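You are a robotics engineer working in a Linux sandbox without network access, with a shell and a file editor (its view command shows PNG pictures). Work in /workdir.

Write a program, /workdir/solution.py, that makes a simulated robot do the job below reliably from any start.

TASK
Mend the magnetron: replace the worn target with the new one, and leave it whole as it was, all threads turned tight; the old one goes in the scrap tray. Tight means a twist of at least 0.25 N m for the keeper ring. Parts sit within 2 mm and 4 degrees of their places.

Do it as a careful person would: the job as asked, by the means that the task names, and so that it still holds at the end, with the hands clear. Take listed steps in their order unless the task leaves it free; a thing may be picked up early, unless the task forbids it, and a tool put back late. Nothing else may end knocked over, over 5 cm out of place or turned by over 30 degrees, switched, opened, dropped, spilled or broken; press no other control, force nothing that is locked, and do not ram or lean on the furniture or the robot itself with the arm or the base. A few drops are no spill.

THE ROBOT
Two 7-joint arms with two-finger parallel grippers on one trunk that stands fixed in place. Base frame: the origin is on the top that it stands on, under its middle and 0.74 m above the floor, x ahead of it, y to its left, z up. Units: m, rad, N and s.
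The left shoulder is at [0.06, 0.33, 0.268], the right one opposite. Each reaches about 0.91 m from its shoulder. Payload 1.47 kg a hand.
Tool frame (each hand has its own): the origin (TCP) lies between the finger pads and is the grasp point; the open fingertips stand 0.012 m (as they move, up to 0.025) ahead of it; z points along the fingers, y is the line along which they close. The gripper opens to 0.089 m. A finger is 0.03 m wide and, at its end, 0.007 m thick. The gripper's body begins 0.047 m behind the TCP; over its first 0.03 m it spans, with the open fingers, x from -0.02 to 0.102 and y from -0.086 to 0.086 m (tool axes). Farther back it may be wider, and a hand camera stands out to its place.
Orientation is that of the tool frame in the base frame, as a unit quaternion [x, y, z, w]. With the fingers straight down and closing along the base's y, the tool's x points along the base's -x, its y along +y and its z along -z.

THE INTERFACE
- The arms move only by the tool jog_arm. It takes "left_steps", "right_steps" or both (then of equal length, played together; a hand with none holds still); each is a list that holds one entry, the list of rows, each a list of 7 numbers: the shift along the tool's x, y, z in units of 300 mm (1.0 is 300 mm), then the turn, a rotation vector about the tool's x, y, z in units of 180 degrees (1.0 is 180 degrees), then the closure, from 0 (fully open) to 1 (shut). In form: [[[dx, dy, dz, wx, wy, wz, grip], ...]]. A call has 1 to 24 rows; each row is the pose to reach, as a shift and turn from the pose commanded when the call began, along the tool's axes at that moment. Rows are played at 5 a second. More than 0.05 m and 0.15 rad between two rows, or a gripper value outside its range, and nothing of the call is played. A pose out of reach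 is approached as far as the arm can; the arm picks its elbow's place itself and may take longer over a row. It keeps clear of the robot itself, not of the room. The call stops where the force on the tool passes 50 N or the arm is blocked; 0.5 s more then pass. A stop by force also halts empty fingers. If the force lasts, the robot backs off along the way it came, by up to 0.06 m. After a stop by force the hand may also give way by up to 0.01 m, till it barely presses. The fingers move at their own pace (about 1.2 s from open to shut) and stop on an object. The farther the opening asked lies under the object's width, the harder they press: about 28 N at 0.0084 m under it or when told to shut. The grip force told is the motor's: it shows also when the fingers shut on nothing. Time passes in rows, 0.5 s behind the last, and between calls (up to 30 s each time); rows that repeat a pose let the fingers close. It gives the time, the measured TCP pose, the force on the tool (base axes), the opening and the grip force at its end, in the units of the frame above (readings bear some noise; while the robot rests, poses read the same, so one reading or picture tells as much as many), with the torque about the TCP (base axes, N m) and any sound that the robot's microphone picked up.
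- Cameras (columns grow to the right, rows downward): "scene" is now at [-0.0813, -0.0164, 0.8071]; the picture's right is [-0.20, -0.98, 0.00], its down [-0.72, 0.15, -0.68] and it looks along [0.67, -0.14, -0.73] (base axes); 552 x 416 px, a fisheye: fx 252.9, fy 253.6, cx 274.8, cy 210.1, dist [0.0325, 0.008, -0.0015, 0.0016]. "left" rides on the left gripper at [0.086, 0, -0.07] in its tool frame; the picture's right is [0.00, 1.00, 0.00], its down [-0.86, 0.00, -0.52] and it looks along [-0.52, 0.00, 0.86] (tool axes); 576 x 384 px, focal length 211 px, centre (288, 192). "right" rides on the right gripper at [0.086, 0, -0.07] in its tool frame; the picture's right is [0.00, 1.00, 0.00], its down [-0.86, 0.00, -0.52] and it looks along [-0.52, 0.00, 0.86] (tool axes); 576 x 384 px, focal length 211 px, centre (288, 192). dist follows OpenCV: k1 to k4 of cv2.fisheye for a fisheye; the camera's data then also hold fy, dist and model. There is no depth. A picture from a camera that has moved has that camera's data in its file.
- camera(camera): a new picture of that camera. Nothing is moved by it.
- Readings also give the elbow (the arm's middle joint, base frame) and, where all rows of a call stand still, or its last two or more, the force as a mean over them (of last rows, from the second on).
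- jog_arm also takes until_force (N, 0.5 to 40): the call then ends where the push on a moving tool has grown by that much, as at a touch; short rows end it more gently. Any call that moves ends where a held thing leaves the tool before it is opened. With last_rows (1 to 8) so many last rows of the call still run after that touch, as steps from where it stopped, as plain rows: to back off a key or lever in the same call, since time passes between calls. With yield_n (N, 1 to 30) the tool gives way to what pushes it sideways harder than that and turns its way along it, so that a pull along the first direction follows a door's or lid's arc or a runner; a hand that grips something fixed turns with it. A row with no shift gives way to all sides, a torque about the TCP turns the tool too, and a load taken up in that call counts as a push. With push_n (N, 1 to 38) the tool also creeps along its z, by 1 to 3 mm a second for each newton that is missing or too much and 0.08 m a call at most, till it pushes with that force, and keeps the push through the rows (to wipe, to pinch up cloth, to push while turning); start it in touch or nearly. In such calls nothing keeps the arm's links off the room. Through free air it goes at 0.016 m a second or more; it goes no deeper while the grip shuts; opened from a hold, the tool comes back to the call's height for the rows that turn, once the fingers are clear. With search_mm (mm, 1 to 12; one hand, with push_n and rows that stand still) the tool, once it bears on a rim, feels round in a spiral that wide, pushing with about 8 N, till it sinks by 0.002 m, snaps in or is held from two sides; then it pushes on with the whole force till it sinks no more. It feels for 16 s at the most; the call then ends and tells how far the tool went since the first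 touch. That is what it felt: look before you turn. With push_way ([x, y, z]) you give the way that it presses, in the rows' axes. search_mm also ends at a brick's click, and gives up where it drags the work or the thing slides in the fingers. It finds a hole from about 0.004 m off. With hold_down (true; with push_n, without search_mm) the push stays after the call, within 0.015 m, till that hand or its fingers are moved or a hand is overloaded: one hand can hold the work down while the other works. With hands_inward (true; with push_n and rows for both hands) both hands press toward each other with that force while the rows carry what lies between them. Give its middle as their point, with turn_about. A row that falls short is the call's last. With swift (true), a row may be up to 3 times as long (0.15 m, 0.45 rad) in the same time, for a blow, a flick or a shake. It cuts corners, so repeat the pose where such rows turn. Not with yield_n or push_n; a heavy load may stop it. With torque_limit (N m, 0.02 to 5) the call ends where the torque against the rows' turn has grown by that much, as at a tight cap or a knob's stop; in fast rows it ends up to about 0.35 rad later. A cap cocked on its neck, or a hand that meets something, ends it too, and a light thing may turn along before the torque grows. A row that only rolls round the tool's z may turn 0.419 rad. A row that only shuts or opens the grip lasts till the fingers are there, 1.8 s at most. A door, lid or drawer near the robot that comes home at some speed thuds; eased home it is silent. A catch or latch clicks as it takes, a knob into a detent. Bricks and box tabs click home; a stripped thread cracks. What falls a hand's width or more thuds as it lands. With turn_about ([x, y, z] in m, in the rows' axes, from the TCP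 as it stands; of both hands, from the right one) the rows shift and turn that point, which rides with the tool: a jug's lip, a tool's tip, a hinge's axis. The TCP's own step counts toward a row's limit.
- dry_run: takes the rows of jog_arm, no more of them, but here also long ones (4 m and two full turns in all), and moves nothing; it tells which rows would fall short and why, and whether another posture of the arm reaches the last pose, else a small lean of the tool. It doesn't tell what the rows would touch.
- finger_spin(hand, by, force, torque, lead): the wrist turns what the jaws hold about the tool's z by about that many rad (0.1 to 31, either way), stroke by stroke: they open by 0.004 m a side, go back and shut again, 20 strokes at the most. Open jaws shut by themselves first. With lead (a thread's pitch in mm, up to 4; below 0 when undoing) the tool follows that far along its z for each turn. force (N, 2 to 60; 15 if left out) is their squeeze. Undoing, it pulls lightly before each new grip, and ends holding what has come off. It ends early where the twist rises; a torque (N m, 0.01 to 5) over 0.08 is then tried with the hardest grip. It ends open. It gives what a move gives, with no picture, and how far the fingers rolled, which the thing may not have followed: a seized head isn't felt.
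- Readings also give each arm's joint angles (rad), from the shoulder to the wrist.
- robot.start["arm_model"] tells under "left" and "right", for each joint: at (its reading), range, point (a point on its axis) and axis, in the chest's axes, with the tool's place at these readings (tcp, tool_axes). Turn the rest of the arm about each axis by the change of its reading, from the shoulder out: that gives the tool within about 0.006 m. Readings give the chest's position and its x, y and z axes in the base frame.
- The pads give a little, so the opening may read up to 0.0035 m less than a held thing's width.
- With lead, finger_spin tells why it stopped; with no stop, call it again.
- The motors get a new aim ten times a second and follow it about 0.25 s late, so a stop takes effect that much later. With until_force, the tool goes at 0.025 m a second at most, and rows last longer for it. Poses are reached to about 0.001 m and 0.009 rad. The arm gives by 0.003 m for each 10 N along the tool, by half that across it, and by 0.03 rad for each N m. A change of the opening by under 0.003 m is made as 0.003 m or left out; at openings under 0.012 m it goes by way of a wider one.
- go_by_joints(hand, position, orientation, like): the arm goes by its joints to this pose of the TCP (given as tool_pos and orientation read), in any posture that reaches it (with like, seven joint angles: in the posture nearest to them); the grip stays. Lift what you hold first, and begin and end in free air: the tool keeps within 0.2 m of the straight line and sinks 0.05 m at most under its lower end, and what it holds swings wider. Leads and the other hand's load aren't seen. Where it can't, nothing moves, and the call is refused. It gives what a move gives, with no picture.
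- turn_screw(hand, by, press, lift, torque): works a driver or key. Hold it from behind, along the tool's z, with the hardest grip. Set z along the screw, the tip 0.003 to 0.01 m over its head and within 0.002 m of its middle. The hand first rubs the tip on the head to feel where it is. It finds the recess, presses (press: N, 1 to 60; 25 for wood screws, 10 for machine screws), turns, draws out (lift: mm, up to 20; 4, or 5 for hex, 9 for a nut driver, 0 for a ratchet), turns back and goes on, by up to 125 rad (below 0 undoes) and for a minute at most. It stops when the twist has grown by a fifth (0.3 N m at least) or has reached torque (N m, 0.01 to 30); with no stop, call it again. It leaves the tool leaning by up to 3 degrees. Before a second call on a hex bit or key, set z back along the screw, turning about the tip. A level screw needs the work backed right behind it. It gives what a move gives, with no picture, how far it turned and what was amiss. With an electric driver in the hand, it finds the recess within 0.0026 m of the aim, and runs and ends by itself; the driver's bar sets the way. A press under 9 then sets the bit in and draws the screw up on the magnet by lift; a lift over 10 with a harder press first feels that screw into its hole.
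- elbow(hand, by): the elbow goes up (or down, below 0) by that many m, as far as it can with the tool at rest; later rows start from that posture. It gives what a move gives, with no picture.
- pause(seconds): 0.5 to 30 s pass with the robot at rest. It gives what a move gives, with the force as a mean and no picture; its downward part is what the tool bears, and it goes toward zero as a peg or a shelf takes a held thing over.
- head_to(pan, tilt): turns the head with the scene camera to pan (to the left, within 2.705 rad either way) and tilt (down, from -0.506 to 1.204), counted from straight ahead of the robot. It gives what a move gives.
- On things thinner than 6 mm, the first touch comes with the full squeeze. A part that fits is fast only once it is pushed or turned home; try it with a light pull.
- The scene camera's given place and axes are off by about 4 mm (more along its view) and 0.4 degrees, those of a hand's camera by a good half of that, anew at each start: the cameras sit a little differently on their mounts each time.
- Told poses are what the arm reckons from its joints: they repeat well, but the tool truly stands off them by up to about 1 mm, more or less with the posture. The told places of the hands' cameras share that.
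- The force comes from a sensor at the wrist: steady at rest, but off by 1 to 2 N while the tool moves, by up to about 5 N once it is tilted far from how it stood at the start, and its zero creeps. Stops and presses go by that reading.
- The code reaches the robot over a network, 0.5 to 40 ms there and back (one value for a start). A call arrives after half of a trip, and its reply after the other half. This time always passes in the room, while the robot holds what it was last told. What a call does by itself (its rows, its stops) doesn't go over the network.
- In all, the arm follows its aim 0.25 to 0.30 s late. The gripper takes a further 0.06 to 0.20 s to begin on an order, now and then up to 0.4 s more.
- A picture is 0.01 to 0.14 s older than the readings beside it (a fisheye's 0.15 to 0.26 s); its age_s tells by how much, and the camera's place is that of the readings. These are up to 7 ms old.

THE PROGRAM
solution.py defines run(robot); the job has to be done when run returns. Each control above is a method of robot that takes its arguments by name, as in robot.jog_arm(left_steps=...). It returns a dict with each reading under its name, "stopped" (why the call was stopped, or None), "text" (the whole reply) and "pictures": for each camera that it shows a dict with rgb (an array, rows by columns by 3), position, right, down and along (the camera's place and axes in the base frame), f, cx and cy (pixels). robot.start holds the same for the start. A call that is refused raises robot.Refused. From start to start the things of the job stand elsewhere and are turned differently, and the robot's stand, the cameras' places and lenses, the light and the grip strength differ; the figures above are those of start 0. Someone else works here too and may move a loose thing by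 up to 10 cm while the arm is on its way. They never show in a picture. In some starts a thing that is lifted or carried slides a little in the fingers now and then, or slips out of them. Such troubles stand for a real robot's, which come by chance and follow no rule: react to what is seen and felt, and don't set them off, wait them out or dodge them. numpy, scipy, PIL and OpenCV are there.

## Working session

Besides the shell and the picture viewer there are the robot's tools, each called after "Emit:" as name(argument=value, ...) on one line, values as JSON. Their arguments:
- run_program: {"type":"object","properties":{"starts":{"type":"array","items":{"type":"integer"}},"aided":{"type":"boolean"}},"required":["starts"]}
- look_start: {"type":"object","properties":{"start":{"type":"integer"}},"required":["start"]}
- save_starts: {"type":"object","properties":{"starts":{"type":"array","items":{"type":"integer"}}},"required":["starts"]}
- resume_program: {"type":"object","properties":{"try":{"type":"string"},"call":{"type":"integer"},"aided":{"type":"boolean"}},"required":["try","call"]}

Start 0 reads:
time: 0.0
left_tool_pos: [0.3874, 0.0565, 0.3323]
left_orientation: [0.001, 1.0, -0.001, 0.0]
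left_wrist_force: [0.0, 0.0, 0.0]
left_moment: [0.0, 0.0, 0.0]
left_width: 0.0888
left_finger_force: 0.1
left_joint angles: [0.623, -0.182, 0.066, 1.936, 0.014, 1.384, -2.457]
left_elbow: [0.0571, 0.328, 0.5661]
right_tool_pos: [0.4061, -0.3927, 0.3551]
right_orientation: [0.0, 1.0, 0.0, 0.0]
right_wrist_force: [0.1, 0.0, 0.0]
right_moment: [-0.01, 0.01, 0.0]
right_width: 0.0888
right_finger_force: 0.1
right_joint angles: [-1.072, -0.571, 0.642, 2.073, 0.332, 1.546, 2.625]
right_elbow: [0.0291, -0.207, 0.537]
chest position: [-0.0001, 0.0, 0.2679]
chest axes: [[1.0, 0.0, 0.0], [0.0, 1.0, 0.0], [0.0, 0.0, 1.0]]
head pan, tilt: [-0.206, 0.822]
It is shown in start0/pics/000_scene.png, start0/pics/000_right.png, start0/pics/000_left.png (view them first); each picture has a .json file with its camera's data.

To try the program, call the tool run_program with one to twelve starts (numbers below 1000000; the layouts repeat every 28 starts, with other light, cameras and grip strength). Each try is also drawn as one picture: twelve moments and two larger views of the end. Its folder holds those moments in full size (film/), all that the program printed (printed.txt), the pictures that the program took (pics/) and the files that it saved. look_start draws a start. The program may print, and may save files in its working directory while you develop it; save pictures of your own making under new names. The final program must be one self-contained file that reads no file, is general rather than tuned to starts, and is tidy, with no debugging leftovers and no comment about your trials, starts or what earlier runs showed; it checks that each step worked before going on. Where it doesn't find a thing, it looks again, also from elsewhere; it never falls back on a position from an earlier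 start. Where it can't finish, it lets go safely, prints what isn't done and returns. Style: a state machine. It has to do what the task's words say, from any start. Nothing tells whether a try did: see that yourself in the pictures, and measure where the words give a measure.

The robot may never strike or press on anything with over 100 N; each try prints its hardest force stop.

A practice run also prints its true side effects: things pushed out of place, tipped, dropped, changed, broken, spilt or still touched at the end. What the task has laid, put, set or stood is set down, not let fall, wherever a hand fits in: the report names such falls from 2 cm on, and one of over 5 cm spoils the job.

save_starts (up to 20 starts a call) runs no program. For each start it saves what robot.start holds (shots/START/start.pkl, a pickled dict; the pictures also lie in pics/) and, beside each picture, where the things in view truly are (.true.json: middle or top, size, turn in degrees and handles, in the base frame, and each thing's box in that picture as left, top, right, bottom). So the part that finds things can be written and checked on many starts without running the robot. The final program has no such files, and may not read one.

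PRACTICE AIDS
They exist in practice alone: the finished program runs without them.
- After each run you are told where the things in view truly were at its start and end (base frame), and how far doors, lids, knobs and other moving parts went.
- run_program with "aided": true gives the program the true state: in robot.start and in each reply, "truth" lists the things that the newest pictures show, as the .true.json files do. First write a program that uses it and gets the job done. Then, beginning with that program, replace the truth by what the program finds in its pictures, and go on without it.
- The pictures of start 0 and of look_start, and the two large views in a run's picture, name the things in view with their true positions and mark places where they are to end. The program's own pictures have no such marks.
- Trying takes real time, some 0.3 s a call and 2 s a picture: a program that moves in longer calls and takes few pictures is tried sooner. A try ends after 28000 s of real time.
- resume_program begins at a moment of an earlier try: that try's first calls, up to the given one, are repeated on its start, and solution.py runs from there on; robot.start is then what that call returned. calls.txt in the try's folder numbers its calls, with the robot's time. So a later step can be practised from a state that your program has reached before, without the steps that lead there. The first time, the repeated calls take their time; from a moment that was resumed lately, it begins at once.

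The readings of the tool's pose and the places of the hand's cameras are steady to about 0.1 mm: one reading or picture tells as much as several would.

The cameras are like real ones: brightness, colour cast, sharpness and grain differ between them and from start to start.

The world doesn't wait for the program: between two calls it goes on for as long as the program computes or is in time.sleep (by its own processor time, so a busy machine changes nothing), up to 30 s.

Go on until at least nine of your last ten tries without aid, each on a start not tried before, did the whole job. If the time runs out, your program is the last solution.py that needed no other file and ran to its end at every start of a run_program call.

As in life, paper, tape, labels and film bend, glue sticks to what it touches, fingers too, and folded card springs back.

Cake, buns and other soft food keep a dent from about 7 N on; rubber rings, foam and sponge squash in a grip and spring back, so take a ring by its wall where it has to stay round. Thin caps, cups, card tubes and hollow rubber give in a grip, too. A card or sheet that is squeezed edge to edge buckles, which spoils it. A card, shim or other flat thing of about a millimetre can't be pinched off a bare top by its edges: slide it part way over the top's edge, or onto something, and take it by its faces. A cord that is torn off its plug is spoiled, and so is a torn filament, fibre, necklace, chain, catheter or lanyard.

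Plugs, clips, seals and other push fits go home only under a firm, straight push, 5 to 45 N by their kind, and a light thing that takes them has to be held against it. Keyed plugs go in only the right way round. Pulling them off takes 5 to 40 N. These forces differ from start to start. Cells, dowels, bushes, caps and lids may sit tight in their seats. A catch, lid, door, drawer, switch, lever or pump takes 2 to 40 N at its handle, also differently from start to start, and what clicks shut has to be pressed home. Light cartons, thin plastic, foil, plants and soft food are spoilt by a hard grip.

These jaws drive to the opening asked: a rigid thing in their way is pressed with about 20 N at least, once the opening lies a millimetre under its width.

```bash
cd /workdir; ls -laR . | head -50; for f in start0/pics/*.json; do echo $f; cat $f; echo; done; nproc; free -g; python3 -c "import sys,numpy,scipy,cv2,PIL;print(sys.version,numpy.__version__,scipy.__version__,cv2.__version__,PIL.__version__)"
```

```text
.:
total 16
drwxr-xr-x  4 agent agent 4096 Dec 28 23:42 .
drwxr-xr-x 22 root  root  4096 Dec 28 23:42 ..
drwxr-xr-x  2 agent agent 4096 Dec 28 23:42 pics
drwxr-xr-x  3 agent agent 4096 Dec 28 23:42 start0

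./pics:
total 8
drwxr-xr-x 2 agent agent 4096 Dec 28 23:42 .
drwxr-xr-x 4 agent agent 4096 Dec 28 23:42 ..

./start0:
total 12
drwxr-xr-x 3 agent agent 4096 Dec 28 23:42 .
drwxr-xr-x 4 agent agent 4096 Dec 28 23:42 ..
drwxr-xr-x 2 agent agent 4096 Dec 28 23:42 pics

./start0/pics:
total 996
drwxr-xr-x 2 agent agent   4096 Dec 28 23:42 .
drwxr-xr-x 3 agent agent   4096 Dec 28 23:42 ..
-rw-r--r-- 1 agent agent    195 Jan  1  1970 000_left.json
-rw-r--r-- 1 agent agent 340861 Jan  1  1970 000_left.png
-rw-r--r-- 1 agent agent    192 Jan  1  1970 000_right.json
-rw-r--r-- 1 agent agent 313508 Jan  1  1970 000_right.png
-rw-r--r-- 1 agent agent    275 Jan  1  1970 000_scene.json
-rw-r--r-- 1 agent agent 339717 Jan  1  1970 000_scene.png
start0/pics/000_left.json
{"position": [0.3021, 0.0572, 0.4017], "right": [0.0005, 1.0, -0.0017], "down": [0.8558, 0.0004, 0.5173], "along": [0.5173, -0.0017, -0.8558], "f": 210.8, "cx": 288.0, "cy": 192.0, "age_s": 0.07}
start0/pics/000_right.json
{"position": [0.3198, -0.3927, 0.4254], "right": [-0.0001, 1.0, 0.001], "down": [0.856, -0.0004, 0.517], "along": [0.517, 0.0009, -0.856], "f": 210.8, "cx": 288.0, "cy": 192.0, "age_s": 0.071}
start0/pics/000_scene.json
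{"position": [-0.0813, -0.0164, 0.8071], "right": [-0.2038, -0.979, 0.0], "down": [-0.7177, 0.1494, -0.6801], "along": [0.6658, -0.1386, -0.7331], "f": 252.9, "cx": 274.8, "cy": 210.1, "fy": 253.6, "dist": [0.0325, 0.008, -0.0015, 0.0016], "model": "fisheye", "age_s": 0.189}
2
               total        used        free      shared  buff/cache   available
Mem:               3           0           3           0           0           3
Swap:              0           0           0
3.13.15 (main, Aug  5 2026, 12:25:43) [GCC 15.3.0] 2.3.5 1.16.1 4.12.0 12.3.0
```

View /workdir/start0/pics/000_scene.png

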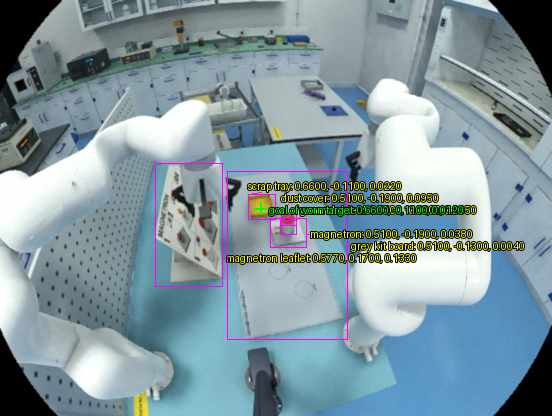

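View /workdir/start0/pics/000_right.png

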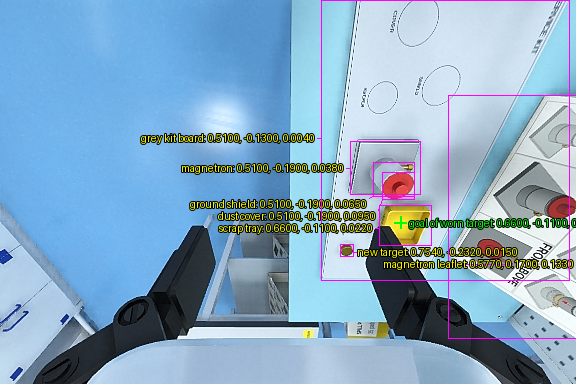

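View /workdir/start0/pics/000_left.png

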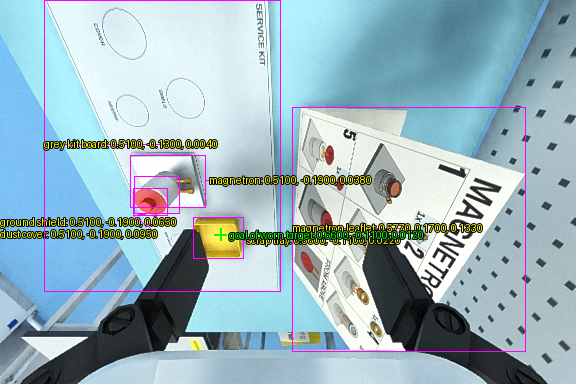

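Emit:
save_starts(starts=[0,1,2,3,4,5,6,7,8,9,10,11,12,13])

```text
shots/0: start.pkl, pics/000_scene.true.json, pics/000_right.true.json, pics/000_left.true.json
shots/1: start.pkl, pics/000_scene.true.json, pics/000_right.true.json, pics/000_left.true.json
shots/2: start.pkl, pics/000_scene.true.json, pics/000_right.true.json, pics/000_left.true.json
shots/3: start.pkl, pics/000_scene.true.json, pics/000_right.true.json, pics/000_left.true.json
shots/4: start.pkl, pics/000_scene.true.json, pics/000_right.true.json, pics/000_left.true.json
shots/5: start.pkl, pics/000_scene.true.json, pics/000_right.true.json, pics/000_left.true.json
shots/6: start.pkl, pics/000_scene.true.json, pics/000_right.true.json, pics/000_left.true.json
shots/7: start.pkl, pics/000_scene.true.json, pics/000_right.true.json, pics/000_left.true.json
shots/8: start.pkl, pics/000_scene.true.json, pics/000_right.true.json, pics/000_left.true.json
shots/9: start.pkl, pics/000_scene.true.json, pics/000_right.true.json, pics/000_left.true.json
shots/10: start.pkl, pics/000_scene.true.json, pics/000_right.true.json, pics/000_left.true.json
shots/11: start.pkl, pics/000_scene.true.json, pics/000_right.true.json, pics/000_left.true.json
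shots/12: start.pkl, pics/000_scene.true.json, pics/000_right.true.json, pics/000_left.true.json
shots/13: start.pkl, pics/000_scene.true.json, pics/000_right.true.json, pics/000_left.true.json
```

Emit:
look_start(start=1)

```text
time: 0.0
left_tool_pos: [0.4626, -0.0162, 0.3495]
left_orientation: [0.0, 1.0, 0.0, 0.0]
left_wrist_force: [0.2, -0.1, -0.1]
left_moment: [0.02, 0.02, 0.0]
left_width: 0.0889
left_finger_force: 0.1
left_joint angles: [0.649, 0.194, 0.07, 1.456, -0.014, 1.494, -2.423]
left_elbow: [0.1431, 0.262, 0.546]
right_tool_pos: [0.4104, -0.4055, 0.3177]
right_orientation: [0.0, 1.0, 0.0, 0.0]
right_wrist_force: [0.1, 0.1, 0.0]
right_moment: [-0.01, 0.01, 0.0]
right_width: 0.0889
right_finger_force: 0.1
right_joint angles: [-1.052, -0.546, 0.648, 2.171, 0.323, 1.428, 2.616]
right_elbow: [0.0299, -0.213, 0.54]
chest position: [-0.0001, 0.0001, 0.268]
chest axes: [[1.0, 0.0, 0.0], [0.0, 1.0, 0.0], [0.0, 0.0, 1.0]]
head pan, tilt: [-0.487, 0.866]
pictures: runs/002_start1/pics/000_scene.png, runs/002_start1/pics/000_right.png, runs/002_start1/pics/000_left.png
```

```bash
cd /workdir; ls shots/0 shots/0/pics; cat shots/0/pics/*.true.json; python3 - <<'E'
import pickle
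s=pickle.load(open('shots/0/start.pkl','rb'))
for k,v in s.items():
    if k=='pictures':
        for c,p in v.items(): print(c,{a:(b if a!='rgb' else b.shape) for a,b in p.items()})
    else: print(k,v)
E
```

```text
shots/0:
pics
start.pkl

shots/0/pics:
000_left.json
000_left.png
000_left.true.json
000_right.json
000_right.png
000_right.true.json
000_scene.json
000_scene.png
000_scene.true.json
{"time_s": 0.0, "things": [{"name": "new target", "centre": [0.754, -0.232, 0.015], "size": [0.033, 0.033, 0.013], "yaw": 1.0, "tilt": 0, "foot_top_z": [0.008, 0.021]}, {"name": "ground shield", "centre": [0.51, -0.19, 0.065], "size": [0.058, 0.058, 0.046], "yaw": 0.0, "tilt": 0, "foot_top_z": [0.042, 0.088], "box": [134, 176, 179, 213]}, {"name": "dust cover", "centre": [0.51, -0.19, 0.095], "size": [0.056, 0.056, 0.025], "yaw": 0.0, "tilt": 0, "foot_top_z": [0.082, 0.107], "box": [133, 188, 167, 215]}, {"name": "scrap", "top": [0.66, -0.11, 0.012], "size": [0.104, 0.094], "yaw": 0.0}, {"name": "magnetron leaflet", "centre": [0.577, 0.17, 0.133], "size": [0.42, 0.193, 0.265], "yaw": -2.0, "tilt": 0, "foot_top_z": [0.0, 0.265], "box": [292, 107, 525, 351]}, {"name": "grey kit board", "centre": [0.51, -0.13, 0.004], "size": [0.76, 0.32, 0.008], "yaw": 0.0, "tilt": 0, "foot_top_z": [0.0, 0.008], "box": [44, 0, 280, 291]}, {"name": "magnetron", "centre": [0.51, -0.19, 0.038], "size": [0.12, 0.12, 0.06], "yaw": 0.0, "tilt": 0, "foot_top_z": [0.008, 0.068], "box": [130, 155, 205, 207]}, {"name": "scrap tray", "centre": [0.66, -0.11, 0.022], "size": [0.11, 0.1, 0.028], "yaw": 0.0, "tilt": 0, "foot_top_z": [0.008, 0.036], "box": [193, 217, 243, 258]}]}{"time_s": 0.0, "things": [{"name": "new target", "centre": [0.754, -0.232, 0.015], "size": [0.033, 0.033, 0.013], "yaw": 1.0, "tilt":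 0, "foot_top_z": [0.008, 0.021], "box": [340, 244, 353, 256]}, {"name": "ground shield", "centre": [0.51, -0.19, 0.065], "size": [0.058, 0.058, 0.046], "yaw": 0.0, "tilt": 0, "foot_top_z": [0.042, 0.088], "box": [373, 162, 414, 196]}, {"name": "dust cover", "centre": [0.51, -0.19, 0.095], "size": [0.056, 0.056, 0.025], "yaw": 0.0, "tilt": 0, "foot_top_z": [0.082, 0.107], "box": [382, 172, 414, 199]}, {"name": "scrap", "top": [0.66, -0.11, 0.012], "size": [0.104, 0.094], "yaw": 0.0}, {"name": "magnetron leaflet", "centre": [0.577, 0.17, 0.133], "size": [0.42, 0.193, 0.265], "yaw": -2.0, "tilt": 0, "foot_top_z": [0.0, 0.265], "box": [448, 95, 576, 338]}, {"name": "grey kit board", "centre": [0.51, -0.13, 0.004], "size": [0.76, 0.32, 0.008], "yaw": 0.0, "tilt": 0, "foot_top_z": [0.0, 0.008], "box": [321, 0, 569, 280]}, {"name": "magnetron", "centre": [0.51, -0.19, 0.038], "size": [0.12, 0.12, 0.06], "yaw": 0.0, "tilt": 0, "foot_top_z": [0.008, 0.068], "box": [350, 141, 420, 194]}, {"name": "scrap tray", "centre": [0.66, -0.11, 0.022], "size": [0.11, 0.1, 0.028], "yaw": 0.0, "tilt": 0, "foot_top_z": [0.008, 0.036], "box": [379, 205, 431, 245]}]}{"time_s": 0.0, "things": [{"name": "new target", "centre": [0.754, -0.232, 0.015], "size": [0.033, 0.033, 0.013], "yaw": 1.0, "tilt": 0, "foot_top_z": [0.008, 0.021]}, {"name": "ground shield", "centre": [0.51, -0.19, 0.065], "size": [0.058, 0.058, 0.046], "yaw": 0.0, "tilt": 0, "foot_top_z": [0.042, 0.088], "box": [280, 220, 296, 234]}, {"name": "dust cover", "centre": [0.51, -0.19, 0.095], "size": [0.056, 0.056, 0.025], "yaw": 0.0, "tilt": 0, "foot_top_z": [0.082, 0.107], "box": [281, 214, 296, 225]}, {"name": "scrap", "top": [0.66, -0.11, 0.012], "size": [0.104, 0.094], "yaw": 0.0}, {"name": "magnetron leaflet", "centre": [0.577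, 0.17, 0.133], "size": [0.42, 0.193, 0.265], "yaw": -2.0, "tilt": 0, "foot_top_z": [0.0, 0.265], "box": [155, 163, 222, 286]}, {"name": "grey kit board", "centre": [0.51, -0.13, 0.004], "size": [0.76, 0.32, 0.008], "yaw": 0.0, "tilt": 0, "foot_top_z": [0.0, 0.008], "box": [227, 171, 347, 339]}, {"name": "magnetron", "centre": [0.51, -0.19, 0.038], "size": [0.12, 0.12, 0.06], "yaw": 0.0, "tilt": 0, "foot_top_z": [0.008, 0.068], "box": [270, 218, 306, 247]}, {"name": "scrap tray", "centre": [0.66, -0.11, 0.022], "size": [0.11, 0.1, 0.028], "yaw": 0.0, "tilt": 0, "foot_top_z": [0.008, 0.036], "box": [248, 194, 275, 219]}]}stopped None
text time: 0.0
left_tool_pos: [0.3874, 0.0565, 0.3323]
left_orientation: [0.001, 1.0, -0.001, 0.0]
left_wrist_force: [0.0, 0.0, 0.0]
left_moment: [0.0, 0.0, 0.0]
left_width: 0.0888
left_finger_force: 0.1
left_joint angles: [0.623, -0.182, 0.066, 1.936, 0.014, 1.384, -2.457]
left_elbow: [0.0571, 0.328, 0.5661]
right_tool_pos: [0.4061, -0.3927, 0.3551]
right_orientation: [0.0, 1.0, 0.0, 0.0]
right_wrist_force: [0.1, 0.0, 0.0]
right_moment: [-0.01, 0.01, 0.0]
right_width: 0.0888
right_finger_force: 0.1
right_joint angles: [-1.072, -0.571, 0.642, 2.073, 0.332, 1.546, 2.625]
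right_elbow: [0.0291, -0.207, 0.537]
chest position: [-0.0001, 0.0, 0.2679]
chest axes: [[1.0, 0.0, 0.0], [0.0, 1.0, 0.0], [0.0, 0.0, 1.0]]
head pan, tilt: [-0.206, 0.822]
time 0.0
left_tool_pos [0.3874, 0.0565, 0.3323]
left_orientation [0.001, 1.0, -0.001, 0.0]
left_wrist_force [0.0, 0.0, 0.0]
left_moment [0.0, 0.0, 0.0]
left_width 0.0888
left_finger_force 0.1
left_joint angles [0.623, -0.182, 0.066, 1.936, 0.014, 1.384, -2.457]
left_elbow [0.0571, 0.328, 0.5661]
right_tool_pos [0.4061, -0.3927, 0.3551]
right_orientation [0.0, 1.0, 0.0, 0.0]
right_wrist_force [0.1, 0.0, 0.0]
right_moment [-0.01, 0.01, 0.0]
right_width 0.0888
right_finger_force 0.1
right_joint angles [-1.072, -0.571, 0.642, 2.073, 0.332, 1.546, 2.625]
right_elbow [0.0291, -0.207, 0.537]
chest position [-0.0001, 0.0, 0.2679]
chest axes [[1.0, 0.0, 0.0], [0.0, 1.0, 0.0], [0.0, 0.0, 1.0]]
head pan, tilt [-0.206, 0.822]
scene {'position': array([-0.0813, -0.0164,  0.8071]), 'right': array([-0.2038, -0.979 ,  0.    ]), 'down': array([-0.7177,  0.1494, -0.6801]), 'along': array([ 0.6658, -0.1386, -0.7331]), 'f': 252.9, 'cx': 274.8, 'cy': 210.1, 'fy': 253.6, 'dist': array([ 0.0325,  0.008 , -0.0015,  0.0016]), 'model': 'fisheye', 'age_s': 0.189, 'rgb': (416, 552, 3)}
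right {'position': array([ 0.3198, -0.3927,  0.4254]), 'right': array([-1.e-04,  1.e+00,  1.e-03]), 'down': array([ 8.56e-01, -4.00e-04,  5.17e-01]), 'along': array([ 0.517 ,  0.0009, -0.856 ]), 'f': 210.8, 'cx': 288.0, 'cy': 192.0, 'age_s': 0.071, 'rgb': (384, 576, 3)}
left {'position': array([0.3021, 0.0572, 0.4017]), 'right': array([ 5.0e-04,  1.0e+00, -1.7e-03]), 'down': array([8.558e-01, 4.000e-04, 5.173e-01]), 'along': array([ 0.5173, -0.0017, -0.8558]), 'f': 210.8, 'cx': 288.0, 'cy': 192.0, 'age_s': 0.07, 'rgb': (384, 576, 3)}
arm_model {'left': {'at': [0.62238, -0.18082, 0.0658, 1.93644, 0.01344, 1.38387, -2.45795], 'range': [[-3.05433, 3.05433], [-2.02458, 2.05949], [-3.05433, 3.05433], [-0.05236, 3.15905], [-3.05433, 3.05433], [-1.65806, 3.10669], [-3.05433, 3.05433]], 'point': [[0.06, 0.33, 0.0], [0.06, 0.33, 0.0], [0.0172, 0.3607, 0.2883], [0.0571, 0.3279, 0.2977], [0.3282, 0.1051, 0.3108], [0.3282, 0.1051, 0.3108], [0.3871, 0.0569, 0.2139]], 'axis': [[0.0, 0.0, -1.0], [0.583, 0.8124, 0.0], [0.1461, -0.1048, -0.9837], [0.6343, 0.773, 0.0118], [-0.7612, 0.6218, 0.1842], [0.6324, 0.7746, -0.0014], [-0.0004, 0.0022, 1.0]], 'slides': [False, False, False, False, False, False, False], 'tcp': [0.3872, 0.0565, 0.0641], 'tool_axes': [[-1.0, 0.001, -0.0004], [0.001, 1.0, -0.0022], [0.0004, -0.0022, -1.0]]}, 'right': {'at': [-1.07111, -0.57142, 0.64315, 2.07275, 0.33091, 1.54584, 2.62463], 'range': [[-3.05433, 3.05433], [-2.02458, 2.05949], [-3.05433, 3.05433], [-0.05236, 3.15905], [-3.05433, 3.05433], [-1.65806, 3.10669], [-3.05433, 3.05433]], 'point': [[0.06, -0.33, 0.0], [0.06, -0.33, 0.0], [-0.0159, -0.1909, 0.2465], [0.0286, -0.2068, 0.2692], [0.3403, -0.3553, 0.3338], [0.3403, -0.3553, 0.3338], [0.4063, -0.3928, 0.2368]], 'axis': [[0.0, 0.0, 1.0], [0.8778, 0.4791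, 0.0], [-0.2591, 0.4748, 0.8411], [0.4608, 0.8261, -0.3244], [0.8688, -0.4945, -0.0252], [0.4947, 0.8691, 0.0004], [0.0, 0.0005, -1.0]], 'slides': [False, False, False, False, False, False, False], 'tcp': [0.4063, -0.3927, 0.087], 'tool_axes': [[-1.0, 0.0005, 0.0], [0.0005, 1.0, 0.0005], [0.0, 0.0005, -1.0]]}}
```

View /workdir/runs/002_start1/pics/000_scene.png

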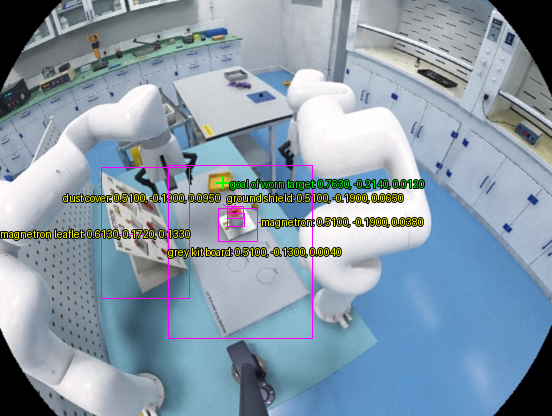

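Emit:
save_starts(starts=[14,15,16,17,18,19,20,21,22,23,24,25,26,27])

```text
shots/14: start.pkl, pics/000_scene.true.json, pics/000_right.true.json, pics/000_left.true.json
shots/15: start.pkl, pics/000_scene.true.json, pics/000_right.true.json, pics/000_left.true.json
shots/16: start.pkl, pics/000_scene.true.json, pics/000_right.true.json, pics/000_left.true.json
shots/17: start.pkl, pics/000_scene.true.json, pics/000_right.true.json, pics/000_left.true.json
shots/18: start.pkl, pics/000_scene.true.json, pics/000_right.true.json, pics/000_left.true.json
shots/19: start.pkl, pics/000_scene.true.json, pics/000_right.true.json, pics/000_left.true.json
shots/20: start.pkl, pics/000_scene.true.json, pics/000_right.true.json, pics/000_left.true.json
shots/21: start.pkl, pics/000_scene.true.json, pics/000_right.true.json, pics/000_left.true.json
shots/22: start.pkl, pics/000_scene.true.json, pics/000_right.true.json, pics/000_left.true.json
shots/23: start.pkl, pics/000_scene.true.json, pics/000_right.true.json, pics/000_left.true.json
shots/24: start.pkl, pics/000_scene.true.json, pics/000_right.true.json, pics/000_left.true.json
shots/25: start.pkl, pics/000_scene.true.json, pics/000_right.true.json, pics/000_left.true.json
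shots/26: start.pkl, pics/000_scene.true.json, pics/000_right.true.json, pics/000_left.true.json
shots/27: start.pkl, pics/000_scene.true.json, pics/000_right.true.json, pics/000_left.true.json
```

```bash
cd /workdir; python3 - <<'E'
import pickle,json,os
for i in range(28):
    if not os.path.exists(f'shots/{i}'): continue
    s=pickle.load(open(f'shots/{i}/start.pkl','rb'))
    T={}
    for c in ['scene','left','right']:
        for t in json.load(open(f'shots/{i}/pics/000_{c}.true.json'))['things']: T[t['name']]=t
    print(i,'L',s['left_tool_pos'],'R',s['right_tool_pos'],s['head pan, tilt'],s['chest position'])
    for n,t in T.items():
        print('    ',n,t.get('centre',t.get('top')),t['size'],t['yaw'])
E
```

```text
0 L [0.3874, 0.0565, 0.3323] R [0.4061, -0.3927, 0.3551] [-0.206, 0.822] [-0.0001, 0.0, 0.2679]
     new target [0.754, -0.232, 0.015] [0.033, 0.033, 0.013] 1.0
     ground shield [0.51, -0.19, 0.065] [0.058, 0.058, 0.046] 0.0
     dust cover [0.51, -0.19, 0.095] [0.056, 0.056, 0.025] 0.0
     scrap [0.66, -0.11, 0.012] [0.104, 0.094] 0.0
     magnetron leaflet [0.577, 0.17, 0.133] [0.42, 0.193, 0.265] -2.0
     grey kit board [0.51, -0.13, 0.004] [0.76, 0.32, 0.008] 0.0
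     magnetron [0.51, -0.19, 0.038] [0.12, 0.12, 0.06] 0.0
     scrap tray [0.66, -0.11, 0.022] [0.11, 0.1, 0.028] 0.0
1 L [0.4626, -0.0162, 0.3495] R [0.4104, -0.4055, 0.3177] [-0.487, 0.866] [-0.0001, 0.0001, 0.268]
     new target [0.561, -0.293, 0.014] [0.033, 0.033, 0.013] -175.0
     ground shield [0.51, -0.19, 0.065] [0.058, 0.058, 0.046] 0.0
     dust cover [0.51, -0.19, 0.095] [0.056, 0.056, 0.025] 0.0
     scrap [0.763, -0.214, 0.012] [0.104, 0.094] 70.0
     magnetron leaflet [0.613, 0.172, 0.133] [0.42, 0.193, 0.265] 7.0
     grey kit board [0.51, -0.13, 0.004] [0.76, 0.32, 0.008] 0.0
     magnetron [0.51, -0.19, 0.038] [0.12, 0.12, 0.06] 0.0
2 L [0.4626, -0.0078, 0.3569] R [0.3717, -0.3751, 0.3287] [0.265, 1.159] [-0.0, 0.0003, 0.2678]
     new target [0.708, -0.282, 0.015] [0.033, 0.033, 0.013] -167.0
     ground shield [0.51, -0.19, 0.065] [0.058, 0.058, 0.046] 0.0
     dust cover [0.51, -0.19, 0.095] [0.056, 0.056, 0.025] 0.0
     scrap [0.708, -0.141, 0.012] [0.104, 0.094] -55.0
     magnetron leaflet [0.458, 0.159, 0.133] [0.42, 0.193, 0.265] 5.0
     grey kit board [0.51, -0.13, 0.004] [0.76, 0.32, 0.008] 0.0
     magnetron [0.51, -0.19, 0.038] [0.12, 0.12, 0.06] 0.0
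     scrap tray [0.708, -0.141, 0.022] [0.11, 0.1, 0.028] -55.0
3 L [0.5275, 0.0842, 0.3587] R [0.4064, -0.4257, 0.3175] [-0.323, 0.641] [0.0001, 0.0001, 0.2681]
     new target [0.69, -0.298, 0.012] [0.033, 0.033, 0.013] 140.0
     ground shield [0.51, -0.19, 0.065] [0.058, 0.058, 0.046] 0.0
     dust cover [0.51, -0.19, 0.095] [0.056, 0.056, 0.025] 0.0
     scrap [0.66, -0.11, 0.012] [0.104, 0.094] 0.0
     magnetron leaflet [0.554, 0.158, 0.133] [0.42, 0.193, 0.265] 3.0
     magnetron [0.51, -0.19, 0.038] [0.12, 0.12, 0.06] 0.0
     grey kit board [0.51, -0.13, 0.004] [0.76, 0.32, 0.008] 0.0
     scrap tray [0.66, -0.11, 0.022] [0.11, 0.1, 0.028] 0.0
4 L [0.5033, 0.0624, 0.3598] R [0.3795, -0.3356, 0.2953] [-0.393, 0.995] [-0.0, 0.0001, 0.2678]
     new target [0.697, -0.284, 0.015] [0.033, 0.033, 0.013] 57.0
     ground shield [0.51, -0.19, 0.065] [0.058, 0.058, 0.046] 0.0
     dust cover [0.51, -0.19, 0.095] [0.056, 0.056, 0.025] 0.0
     scrap [0.66, -0.11, 0.012] [0.104, 0.094] 0.0
     magnetron leaflet [0.566, 0.148, 0.133] [0.42, 0.193, 0.265] -3.0
     magnetron [0.51, -0.19, 0.038] [0.12, 0.12, 0.06] 0.0
     grey kit board [0.51, -0.13, 0.004] [0.76, 0.32, 0.008] 0.0
     scrap tray [0.66, -0.11, 0.022] [0.11, 0.1, 0.028] 0.0
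5 L [0.389, 0.0462, 0.2931] R [0.3618, -0.2885, 0.365] [-0.045, 1.059] [-0.0, 0.0001, 0.2682]
     new target [0.75, -0.272, 0.015] [0.033, 0.033, 0.013] 114.0
     ground shield [0.56, -0.19, 0.065] [0.058, 0.058, 0.046] 0.0
     dust cover [0.56, -0.19, 0.095] [0.056, 0.056, 0.025] 0.0
     scrap [0.73, -0.126, 0.012] [0.104, 0.094] 135.0
     magnetron leaflet [0.534, 0.175, 0.133] [0.42, 0.193, 0.265] 6.0
     grey kit board [0.56, -0.13, 0.004] [0.76, 0.32, 0.008] 0.0
     magnetron [0.56, -0.19, 0.038] [0.12, 0.12, 0.06] 0.0
6 L [0.4628, -0.0133, 0.2691] R [0.3449, -0.3092, 0.3355] [0.349, 1.126] [0.0001, 0.0001, 0.2679]
     new target [0.633, -0.271, 0.015] [0.033, 0.033, 0.013] -149.0
     ground shield [0.51, -0.19, 0.065] [0.058, 0.058, 0.046] 0.0
     dust cover [0.51, -0.19, 0.095] [0.056, 0.056, 0.025] 0.0
     scrap [0.665, -0.161, 0.012] [0.104, 0.094] 19.0
     magnetron leaflet [0.583, 0.15, 0.133] [0.42, 0.193, 0.265] 1.0
     grey kit board [0.51, -0.13, 0.004] [0.76, 0.32, 0.008] 0.0
     magnetron [0.51, -0.19, 0.038] [0.12, 0.12, 0.06] 0.0
     scrap tray [0.665, -0.161, 0.022] [0.11, 0.1, 0.028] 19.0
7 L [0.3898, 0.0308, 0.3364] R [0.3712, -0.2768, 0.3246] [0.33, 1.014] [0.0001, -0.0001, 0.268]
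     new target [0.609, -0.211, 0.015] [0.033, 0.033, 0.013] 112.0
     ground shield [0.51, -0.19, 0.065] [0.058, 0.058, 0.046] 0.0
     dust cover [0.51, -0.19, 0.095] [0.056, 0.056, 0.025] 0.0
     scrap [0.66, -0.11, 0.012] [0.104, 0.094] 0.0
     magnetron leaflet [0.551, 0.171, 0.133] [0.42, 0.193, 0.265] 8.0
     magnetron [0.51, -0.19, 0.038] [0.12, 0.12, 0.06] 0.0
     grey kit board [0.51, -0.13, 0.004] [0.76, 0.32, 0.008] 0.0
     scrap tray [0.66, -0.11, 0.022] [0.11, 0.1, 0.028] 0.0
8 L [0.4627, -0.0115, 0.3636] R [0.2483, -0.6835, 0.2771] [0.072, 0.744] [-0.0, -0.0002, 0.2678]
     new target [0.671, -0.272, 0.015] [0.033, 0.033, 0.013] 102.0
     ground shield [0.51, -0.19, 0.065] [0.058, 0.058, 0.046] 0.0
     dust cover [0.51, -0.19, 0.095] [0.056, 0.056, 0.025] 0.0
     scrap [0.66, -0.11, 0.012] [0.104, 0.094] 0.0
     magnetron leaflet [0.545, 0.184, 0.133] [0.42, 0.193, 0.265] 10.0
     grey kit board [0.51, -0.13, 0.004] [0.76, 0.32, 0.008] 0.0
     magnetron [0.51, -0.19, 0.038] [0.12, 0.12, 0.06] 0.0
     scrap tray [0.66, -0.11, 0.022] [0.11, 0.1, 0.028] 0.0
9 L [0.3195, 0.029, 0.3655] R [0.3854, -0.4003, 0.2958] [0.201, 0.953] [0.0, -0.0001, 0.2679]
     new target [0.583, -0.287, 0.015] [0.033, 0.033, 0.013] 119.0
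     ground shield [0.56, -0.19, 0.065] [0.058, 0.058, 0.046] 0.0
     dust cover [0.56, -0.19, 0.095] [0.056, 0.056, 0.025] 0.0
     scrap [0.723, -0.302, 0.011] [0.104, 0.094] 169.0
     magnetron [0.56, -0.19, 0.038] [0.12, 0.12, 0.06] 0.0
     magnetron leaflet [0.555, 0.183, 0.133] [0.42, 0.193, 0.265] 7.0
     grey kit board [0.56, -0.13, 0.004] [0.76, 0.32, 0.008] 0.0
10 L [0.4626, 0.0026, 0.3067] R [0.4465, -0.4219, 0.2607] [-0.649, 1.059] [-0.0001, -0.0001, 0.2681]
     new target [0.713, -0.256, 0.015] [0.033, 0.033, 0.013] 4.0
     ground shield [0.51, -0.19, 0.065] [0.058, 0.058, 0.046] 0.0
     dust cover [0.51, -0.19, 0.095] [0.056, 0.056, 0.025] 0.0
     scrap [0.754, -0.155, 0.012] [0.104, 0.094] 76.0
     magnetron leaflet [0.546, 0.172, 0.133] [0.42, 0.193, 0.265] 9.0
     grey kit board [0.51, -0.13, 0.004] [0.76, 0.32, 0.008] 0.0
     magnetron [0.51, -0.19, 0.038] [0.12, 0.12, 0.06] 0.0
     scrap tray [0.754, -0.155, 0.022] [0.11, 0.1, 0.028] 76.0
11 L [0.4628, -0.0049, 0.3016] R [0.4383, -0.4366, 0.2984] [-0.45, 1.075] [0.0, -0.0001, 0.2678]
     new target [0.713, -0.217, 0.015] [0.033, 0.033, 0.013] 150.0
     ground shield [0.51, -0.19, 0.065] [0.058, 0.058, 0.046] 0.0
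     dust cover [0.51, -0.19, 0.095] [0.056, 0.056, 0.025] 0.0
     scrap [0.66, -0.11, 0.012] [0.104, 0.094] 0.0
     magnetron leaflet [0.591, 0.147, 0.133] [0.42, 0.193, 0.265] -3.0
     grey kit board [0.51, -0.13, 0.004] [0.76, 0.32, 0.008] 0.0
     magnetron [0.51, -0.19, 0.038] [0.12, 0.12, 0.06] 0.0
     scrap tray [0.66, -0.11, 0.022] [0.11, 0.1, 0.028] 0.0
12 L [0.4624, 0.0168, 0.3397] R [0.4085, -0.4348, 0.2657] [-0.592, 0.585] [-0.0001, 0.0001, 0.2682]
     new target [0.671, -0.299, 0.012] [0.033, 0.033, 0.013] 152.0
     ground shield [0.51, -0.19, 0.065] [0.058, 0.058, 0.046] 0.0
     dust cover [0.51, -0.19, 0.095] [0.056, 0.056, 0.025] 0.0
     scrap [0.69, -0.151, 0.012] [0.104, 0.094] 147.0
     magnetron leaflet [0.517, 0.158, 0.133] [0.42, 0.193, 0.265] 5.0
     magnetron [0.51, -0.19, 0.038] [0.12, 0.12, 0.06] 0.0
     grey kit board [0.51, -0.13, 0.004] [0.76, 0.32, 0.008] 0.0
     scrap tray [0.69, -0.151, 0.022] [0.11, 0.1, 0.028] 147.0
13 L [0.4619, 0.0281, 0.3524] R [0.492, -0.3749, 0.2702] [-0.367, 0.923] [-0.0001, -0.0001, 0.2678]
     new target [0.682, -0.286, 0.015] [0.033, 0.033, 0.013] 106.0
     ground shield [0.51, -0.19, 0.065] [0.058, 0.058, 0.046] 0.0
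     dust cover [0.51, -0.19, 0.095] [0.056, 0.056, 0.025] 0.0
     scrap [0.66, -0.11, 0.012] [0.104, 0.094] 0.0
     magnetron leaflet [0.545, 0.145, 0.133] [0.42, 0.193, 0.265] 0.0
     magnetron [0.51, -0.19, 0.038] [0.12, 0.12, 0.06] 0.0
     grey kit board [0.51, -0.13, 0.004] [0.76, 0.32, 0.008] 0.0
     scrap tray [0.66, -0.11, 0.022] [0.11, 0.1, 0.028] 0.0
14 L [0.463, 0.0068, 0.2734] R [0.3967, -0.36, 0.2722] [0.314, 0.668] [-0.0002, 0.0002, 0.2679]
     new target [0.73, -0.3, 0.011] [0.033, 0.033, 0.013] 43.0
     ground shield [0.51, -0.19, 0.065] [0.058, 0.058, 0.046] 0.0
     dust cover [0.51, -0.19, 0.095] [0.056, 0.056, 0.025] 0.0
     scrap [0.645, -0.124, 0.012] [0.104, 0.094] 178.0
     magnetron leaflet [0.553, 0.152, 0.133] [0.42, 0.193, 0.265] -3.0
     grey kit board [0.51, -0.13, 0.004] [0.76, 0.32, 0.008] 0.0
     magnetron [0.51, -0.19, 0.038] [0.12, 0.12, 0.06] 0.0
     scrap tray [0.645, -0.124, 0.022] [0.11, 0.1, 0.028] 178.0
15 L [0.4627, 0.0324, 0.2688] R [0.4385, -0.4338, 0.279] [-0.435, 0.538] [0.0001, -0.0001, 0.2679]
     new target [0.658, -0.259, 0.015] [0.033, 0.033, 0.013] -92.0
     ground shield [0.51, -0.19, 0.065] [0.058, 0.058, 0.046] 0.0
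     dust cover [0.51, -0.19, 0.095] [0.056, 0.056, 0.025] 0.0
     scrap [0.654, -0.13, 0.012] [0.104, 0.094] -159.0
     magnetron leaflet [0.41, 0.138, 0.133] [0.42, 0.193, 0.265] 0.0
     grey kit board [0.51, -0.13, 0.004] [0.76, 0.32, 0.008] 0.0
     magnetron [0.51, -0.19, 0.038] [0.12, 0.12, 0.06] 0.0
     scrap tray [0.654, -0.13, 0.022] [0.11, 0.1, 0.028] -159.0
16 L [0.4625, 0.0245, 0.3521] R [0.2572, -0.6786, 0.3085] [-0.14, 0.89] [0.0, 0.0001, 0.2679]
     new target [0.674, -0.263, 0.015] [0.033, 0.033, 0.013] 90.0
     ground shield [0.56, -0.19, 0.065] [0.058, 0.058, 0.046] 0.0
     dust cover [0.56, -0.19, 0.095] [0.056, 0.056, 0.025] 0.0
     scrap [0.71, -0.11, 0.012] [0.104, 0.094] 0.0
     magnetron leaflet [0.617, 0.171, 0.133] [0.42, 0.193, 0.265] 0.0
     grey kit board [0.56, -0.13, 0.004] [0.76, 0.32, 0.008] 0.0
     magnetron [0.56, -0.19, 0.038] [0.12, 0.12, 0.06] 0.0
     scrap tray [0.71, -0.11, 0.022] [0.11, 0.1, 0.028] 0.0
17 L [0.4617, 0.0323, 0.3626] R [0.3915, -0.3629, 0.3041] [-0.065, 0.501] [0.0002, -0.0001, 0.268]
     new target [0.557, -0.094, 0.015] [0.033, 0.033, 0.013] 73.0
     ground shield [0.56, -0.19, 0.065] [0.058, 0.058, 0.046] 0.0
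     dust cover [0.56, -0.19, 0.095] [0.056, 0.056, 0.025] 0.0
     scrap [0.728, -0.256, 0.012] [0.104, 0.094] 71.0
     magnetron leaflet [0.557, 0.155, 0.133] [0.42, 0.193, 0.265] 4.0
     magnetron [0.56, -0.19, 0.038] [0.12, 0.12, 0.06] 0.0
     grey kit board [0.56, -0.13, 0.004] [0.76, 0.32, 0.008] 0.0
18 L [0.3898, 0.0346, 0.3107] R [0.3316, -0.3233, 0.3522] [-0.227, 1.201] [-0.0, 0.0001, 0.268]
     new target [0.677, -0.271, 0.015] [0.033, 0.033, 0.013] 151.0
     ground shield [0.56, -0.19, 0.065] [0.058, 0.058, 0.046] 0.0
     dust cover [0.56, -0.19, 0.095] [0.056, 0.056, 0.025] 0.0
     scrap [0.746, -0.177, 0.012] [0.104, 0.094] -90.0
     magnetron leaflet [0.611, 0.14, 0.133] [0.42, 0.193, 0.265] -1.0
     grey kit board [0.56, -0.13, 0.004] [0.76, 0.32, 0.008] 0.0
     magnetron [0.56, -0.19, 0.038] [0.12, 0.12, 0.06] 0.0
19 L [0.4611, 0.0342, 0.2351] R [0.4563, -0.4411, 0.321] [0.061, 0.742] [0.0001, -0.0001, 0.2679]
     new target [0.756, -0.158, 0.015] [0.033, 0.033, 0.013] 51.0
     ground shield [0.51, -0.19, 0.065] [0.058, 0.058, 0.046] 0.0
     dust cover [0.51, -0.19, 0.095] [0.056, 0.056, 0.025] 0.0
     scrap [0.677, -0.298, 0.011] [0.104, 0.094] -5.0
     magnetron leaflet [0.473, 0.151, 0.133] [0.42, 0.193, 0.265] 1.0
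     grey kit board [0.51, -0.13, 0.004] [0.76, 0.32, 0.008] 0.0
     magnetron [0.51, -0.19, 0.038] [0.12, 0.12, 0.06] 0.0
     scrap tray [0.677, -0.299, 0.021] [0.11, 0.1, 0.028] -5.0
20 L [0.5265, 0.07, 0.3472] R [0.3207, -0.2249, 0.3655] [-0.365, 1.082] [-0.0001, -0.0001, 0.2682]
     new target [0.758, -0.257, 0.015] [0.033, 0.033, 0.013] 148.0
     ground shield [0.56, -0.19, 0.065] [0.058, 0.058, 0.046] 0.0
     dust cover [0.56, -0.19, 0.095] [0.056, 0.056, 0.025] 0.0
     scrap [0.76, -0.136, 0.012] [0.104, 0.094] -147.0
     magnetron leaflet [0.593, 0.166, 0.133] [0.42, 0.193, 0.265] 7.0
     grey kit board [0.56, -0.13, 0.004] [0.76, 0.32, 0.008] 0.0
     magnetron [0.56, -0.19, 0.038] [0.12, 0.12, 0.06] 0.0
21 L [0.3899, 0.036, 0.2892] R [0.3747, -0.3789, 0.3585] [-0.031, 0.656] [0.0001, 0.0002, 0.268]
     new target [0.672, -0.299, 0.012] [0.033, 0.033, 0.013] -176.0
     ground shield [0.56, -0.19, 0.065] [0.058, 0.058, 0.046] 0.0
     dust cover [0.56, -0.19, 0.095] [0.056, 0.056, 0.025] 0.0
     scrap [0.778, -0.209, 0.012] [0.104, 0.094] -149.0
     magnetron leaflet [0.559, 0.185, 0.133] [0.42, 0.193, 0.265] 4.0
     grey kit board [0.56, -0.13, 0.004] [0.76, 0.32, 0.008] 0.0
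     magnetron [0.56, -0.19, 0.038] [0.12, 0.12, 0.06] 0.0
22 L [0.3871, 0.0571, 0.3404] R [0.4429, -0.4287, 0.3078] [-0.599, 1.201] [0.0, 0.0001, 0.2679]
     new target [0.669, -0.244, 0.015] [0.033, 0.033, 0.013] 105.0
     ground shield [0.51, -0.19, 0.065] [0.058, 0.058, 0.046] 0.0
     dust cover [0.51, -0.19, 0.095] [0.056, 0.056, 0.025] 0.0
     scrap [0.66, -0.11, 0.012] [0.104, 0.094] 0.0
     magnetron leaflet [0.421, 0.144, 0.133] [0.42, 0.193, 0.265] -1.0
     magnetron [0.51, -0.19, 0.038] [0.12, 0.12, 0.06] 0.0
     grey kit board [0.51, -0.13, 0.004] [0.76, 0.32, 0.008] 0.0
23 L [0.4621, 0.022, 0.3138] R [0.4241, -0.4451, 0.3457] [-0.328, 0.997] [0.0001, 0.0002, 0.2678]
     new target [0.763, -0.227, 0.015] [0.033, 0.033, 0.013] -125.0
     ground shield [0.51, -0.19, 0.065] [0.058, 0.058, 0.046] 0.0
     dust cover [0.51, -0.19, 0.095] [0.056, 0.056, 0.025] 0.0
     scrap [0.66, -0.11, 0.012] [0.104, 0.094] 0.0
     magnetron leaflet [0.497, 0.164, 0.133] [0.42, 0.193, 0.265] 5.0
     grey kit board [0.51, -0.13, 0.004] [0.76, 0.32, 0.008] 0.0
     magnetron [0.51, -0.19, 0.038] [0.12, 0.12, 0.06] 0.0
     scrap tray [0.66, -0.11, 0.022] [0.11, 0.1, 0.028] 0.0
24 L [0.3866, 0.0626, 0.3336] R [0.4233, -0.3249, 0.2833] [-0.747, 0.641] [-0.0001, -0.0002, 0.2681]
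     new target [0.621, -0.231, 0.015] [0.033, 0.033, 0.013] -112.0
     ground shield [0.51, -0.19, 0.065] [0.058, 0.058, 0.046] 0.0
     dust cover [0.51, -0.19, 0.095] [0.056, 0.056, 0.025] 0.0
     scrap [0.66, -0.11, 0.012] [0.104, 0.094] 0.0
     magnetron [0.51, -0.19, 0.038] [0.12, 0.12, 0.06] 0.0
     magnetron leaflet [0.589, 0.154, 0.133] [0.42, 0.193, 0.265] -4.0
     grey kit board [0.51, -0.13, 0.004] [0.76, 0.32, 0.008] 0.0
     scrap tray [0.66, -0.11, 0.022] [0.11, 0.1, 0.028] 0.0
25 L [0.4621, 0.018, 0.3141] R [0.3599, -0.2905, 0.3483] [-0.295, 0.705] [-0.0002, 0.0, 0.268]
     new target [0.759, -0.281, 0.015] [0.033, 0.033, 0.013] -176.0
     ground shield [0.56, -0.19, 0.065] [0.058, 0.058, 0.046] 0.0
     dust cover [0.56, -0.19, 0.095] [0.056, 0.056, 0.025] 0.0
     scrap [0.732, -0.154, 0.012] [0.104, 0.094] -84.0
     magnetron leaflet [0.614, 0.17, 0.133] [0.42, 0.193, 0.265] -6.0
     grey kit board [0.56, -0.13, 0.004] [0.76, 0.32, 0.008] 0.0
     magnetron [0.56, -0.19, 0.038] [0.12, 0.12, 0.06] 0.0
     scrap tray [0.732, -0.154, 0.022] [0.11, 0.1, 0.028] -84.0
26 L [0.459, 0.0606, 0.3634] R [0.3612, -0.2906, 0.3159] [-0.785, 0.651] [0.0001, 0.0, 0.2681]
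     new target [0.766, -0.183, 0.015] [0.033, 0.033, 0.013] 157.0
     ground shield [0.51, -0.19, 0.065] [0.058, 0.058, 0.046] 0.0
     dust cover [0.51, -0.19, 0.095] [0.056, 0.056, 0.025] 0.0
     scrap [0.659, -0.184, 0.012] [0.104, 0.094] 92.0
     magnetron leaflet [0.562, 0.156, 0.133] [0.42, 0.193, 0.265] 4.0
     magnetron [0.51, -0.19, 0.038] [0.12, 0.12, 0.06] 0.0
     grey kit board [0.51, -0.13, 0.004] [0.76, 0.32, 0.008] 0.0
     scrap tray [0.659, -0.184, 0.022] [0.11, 0.1, 0.028] 92.0
27 L [0.4623, 0.0255, 0.331] R [0.4512, -0.4688, 0.2594] [-0.187, 1.018] [0.0001, 0.0001, 0.268]
     new target [0.523, -0.294, 0.014] [0.033, 0.033, 0.013] -99.0
     ground shield [0.51, -0.19, 0.065] [0.058, 0.058, 0.046] 0.0
     dust cover [0.51, -0.19, 0.095] [0.056, 0.056, 0.025] 0.0
     scrap [0.658, -0.272, 0.012] [0.104, 0.094] -162.0
     magnetron leaflet [0.582, 0.162, 0.133] [0.42, 0.193, 0.265] -7.0
     grey kit board [0.51, -0.13, 0.004] [0.76, 0.32, 0.008] 0.0
     magnetron [0.51, -0.19, 0.038] [0.12, 0.12, 0.06] 0.0
     scrap tray [0.658, -0.272, 0.022] [0.11, 0.1, 0.028] -162.0
```

```bash
cd /workdir; mkdir -p v; python3 - <<'E'
import pickle,cv2,numpy as np
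for i in [0,2,9,22]:
    s=pickle.load(open(f'shots/{i}/start.pkl','rb'))
    ims=[cv2.resize(s['pictures'][c]['rgb'],None,fx=1.7,fy=1.7,interpolation=cv2.INTER_CUBIC) for c in ['left','right']]
    cv2.imwrite(f'v/s{i}.png',np.vstack(ims)[...,::-1])
E
```

```text
(no output)
```

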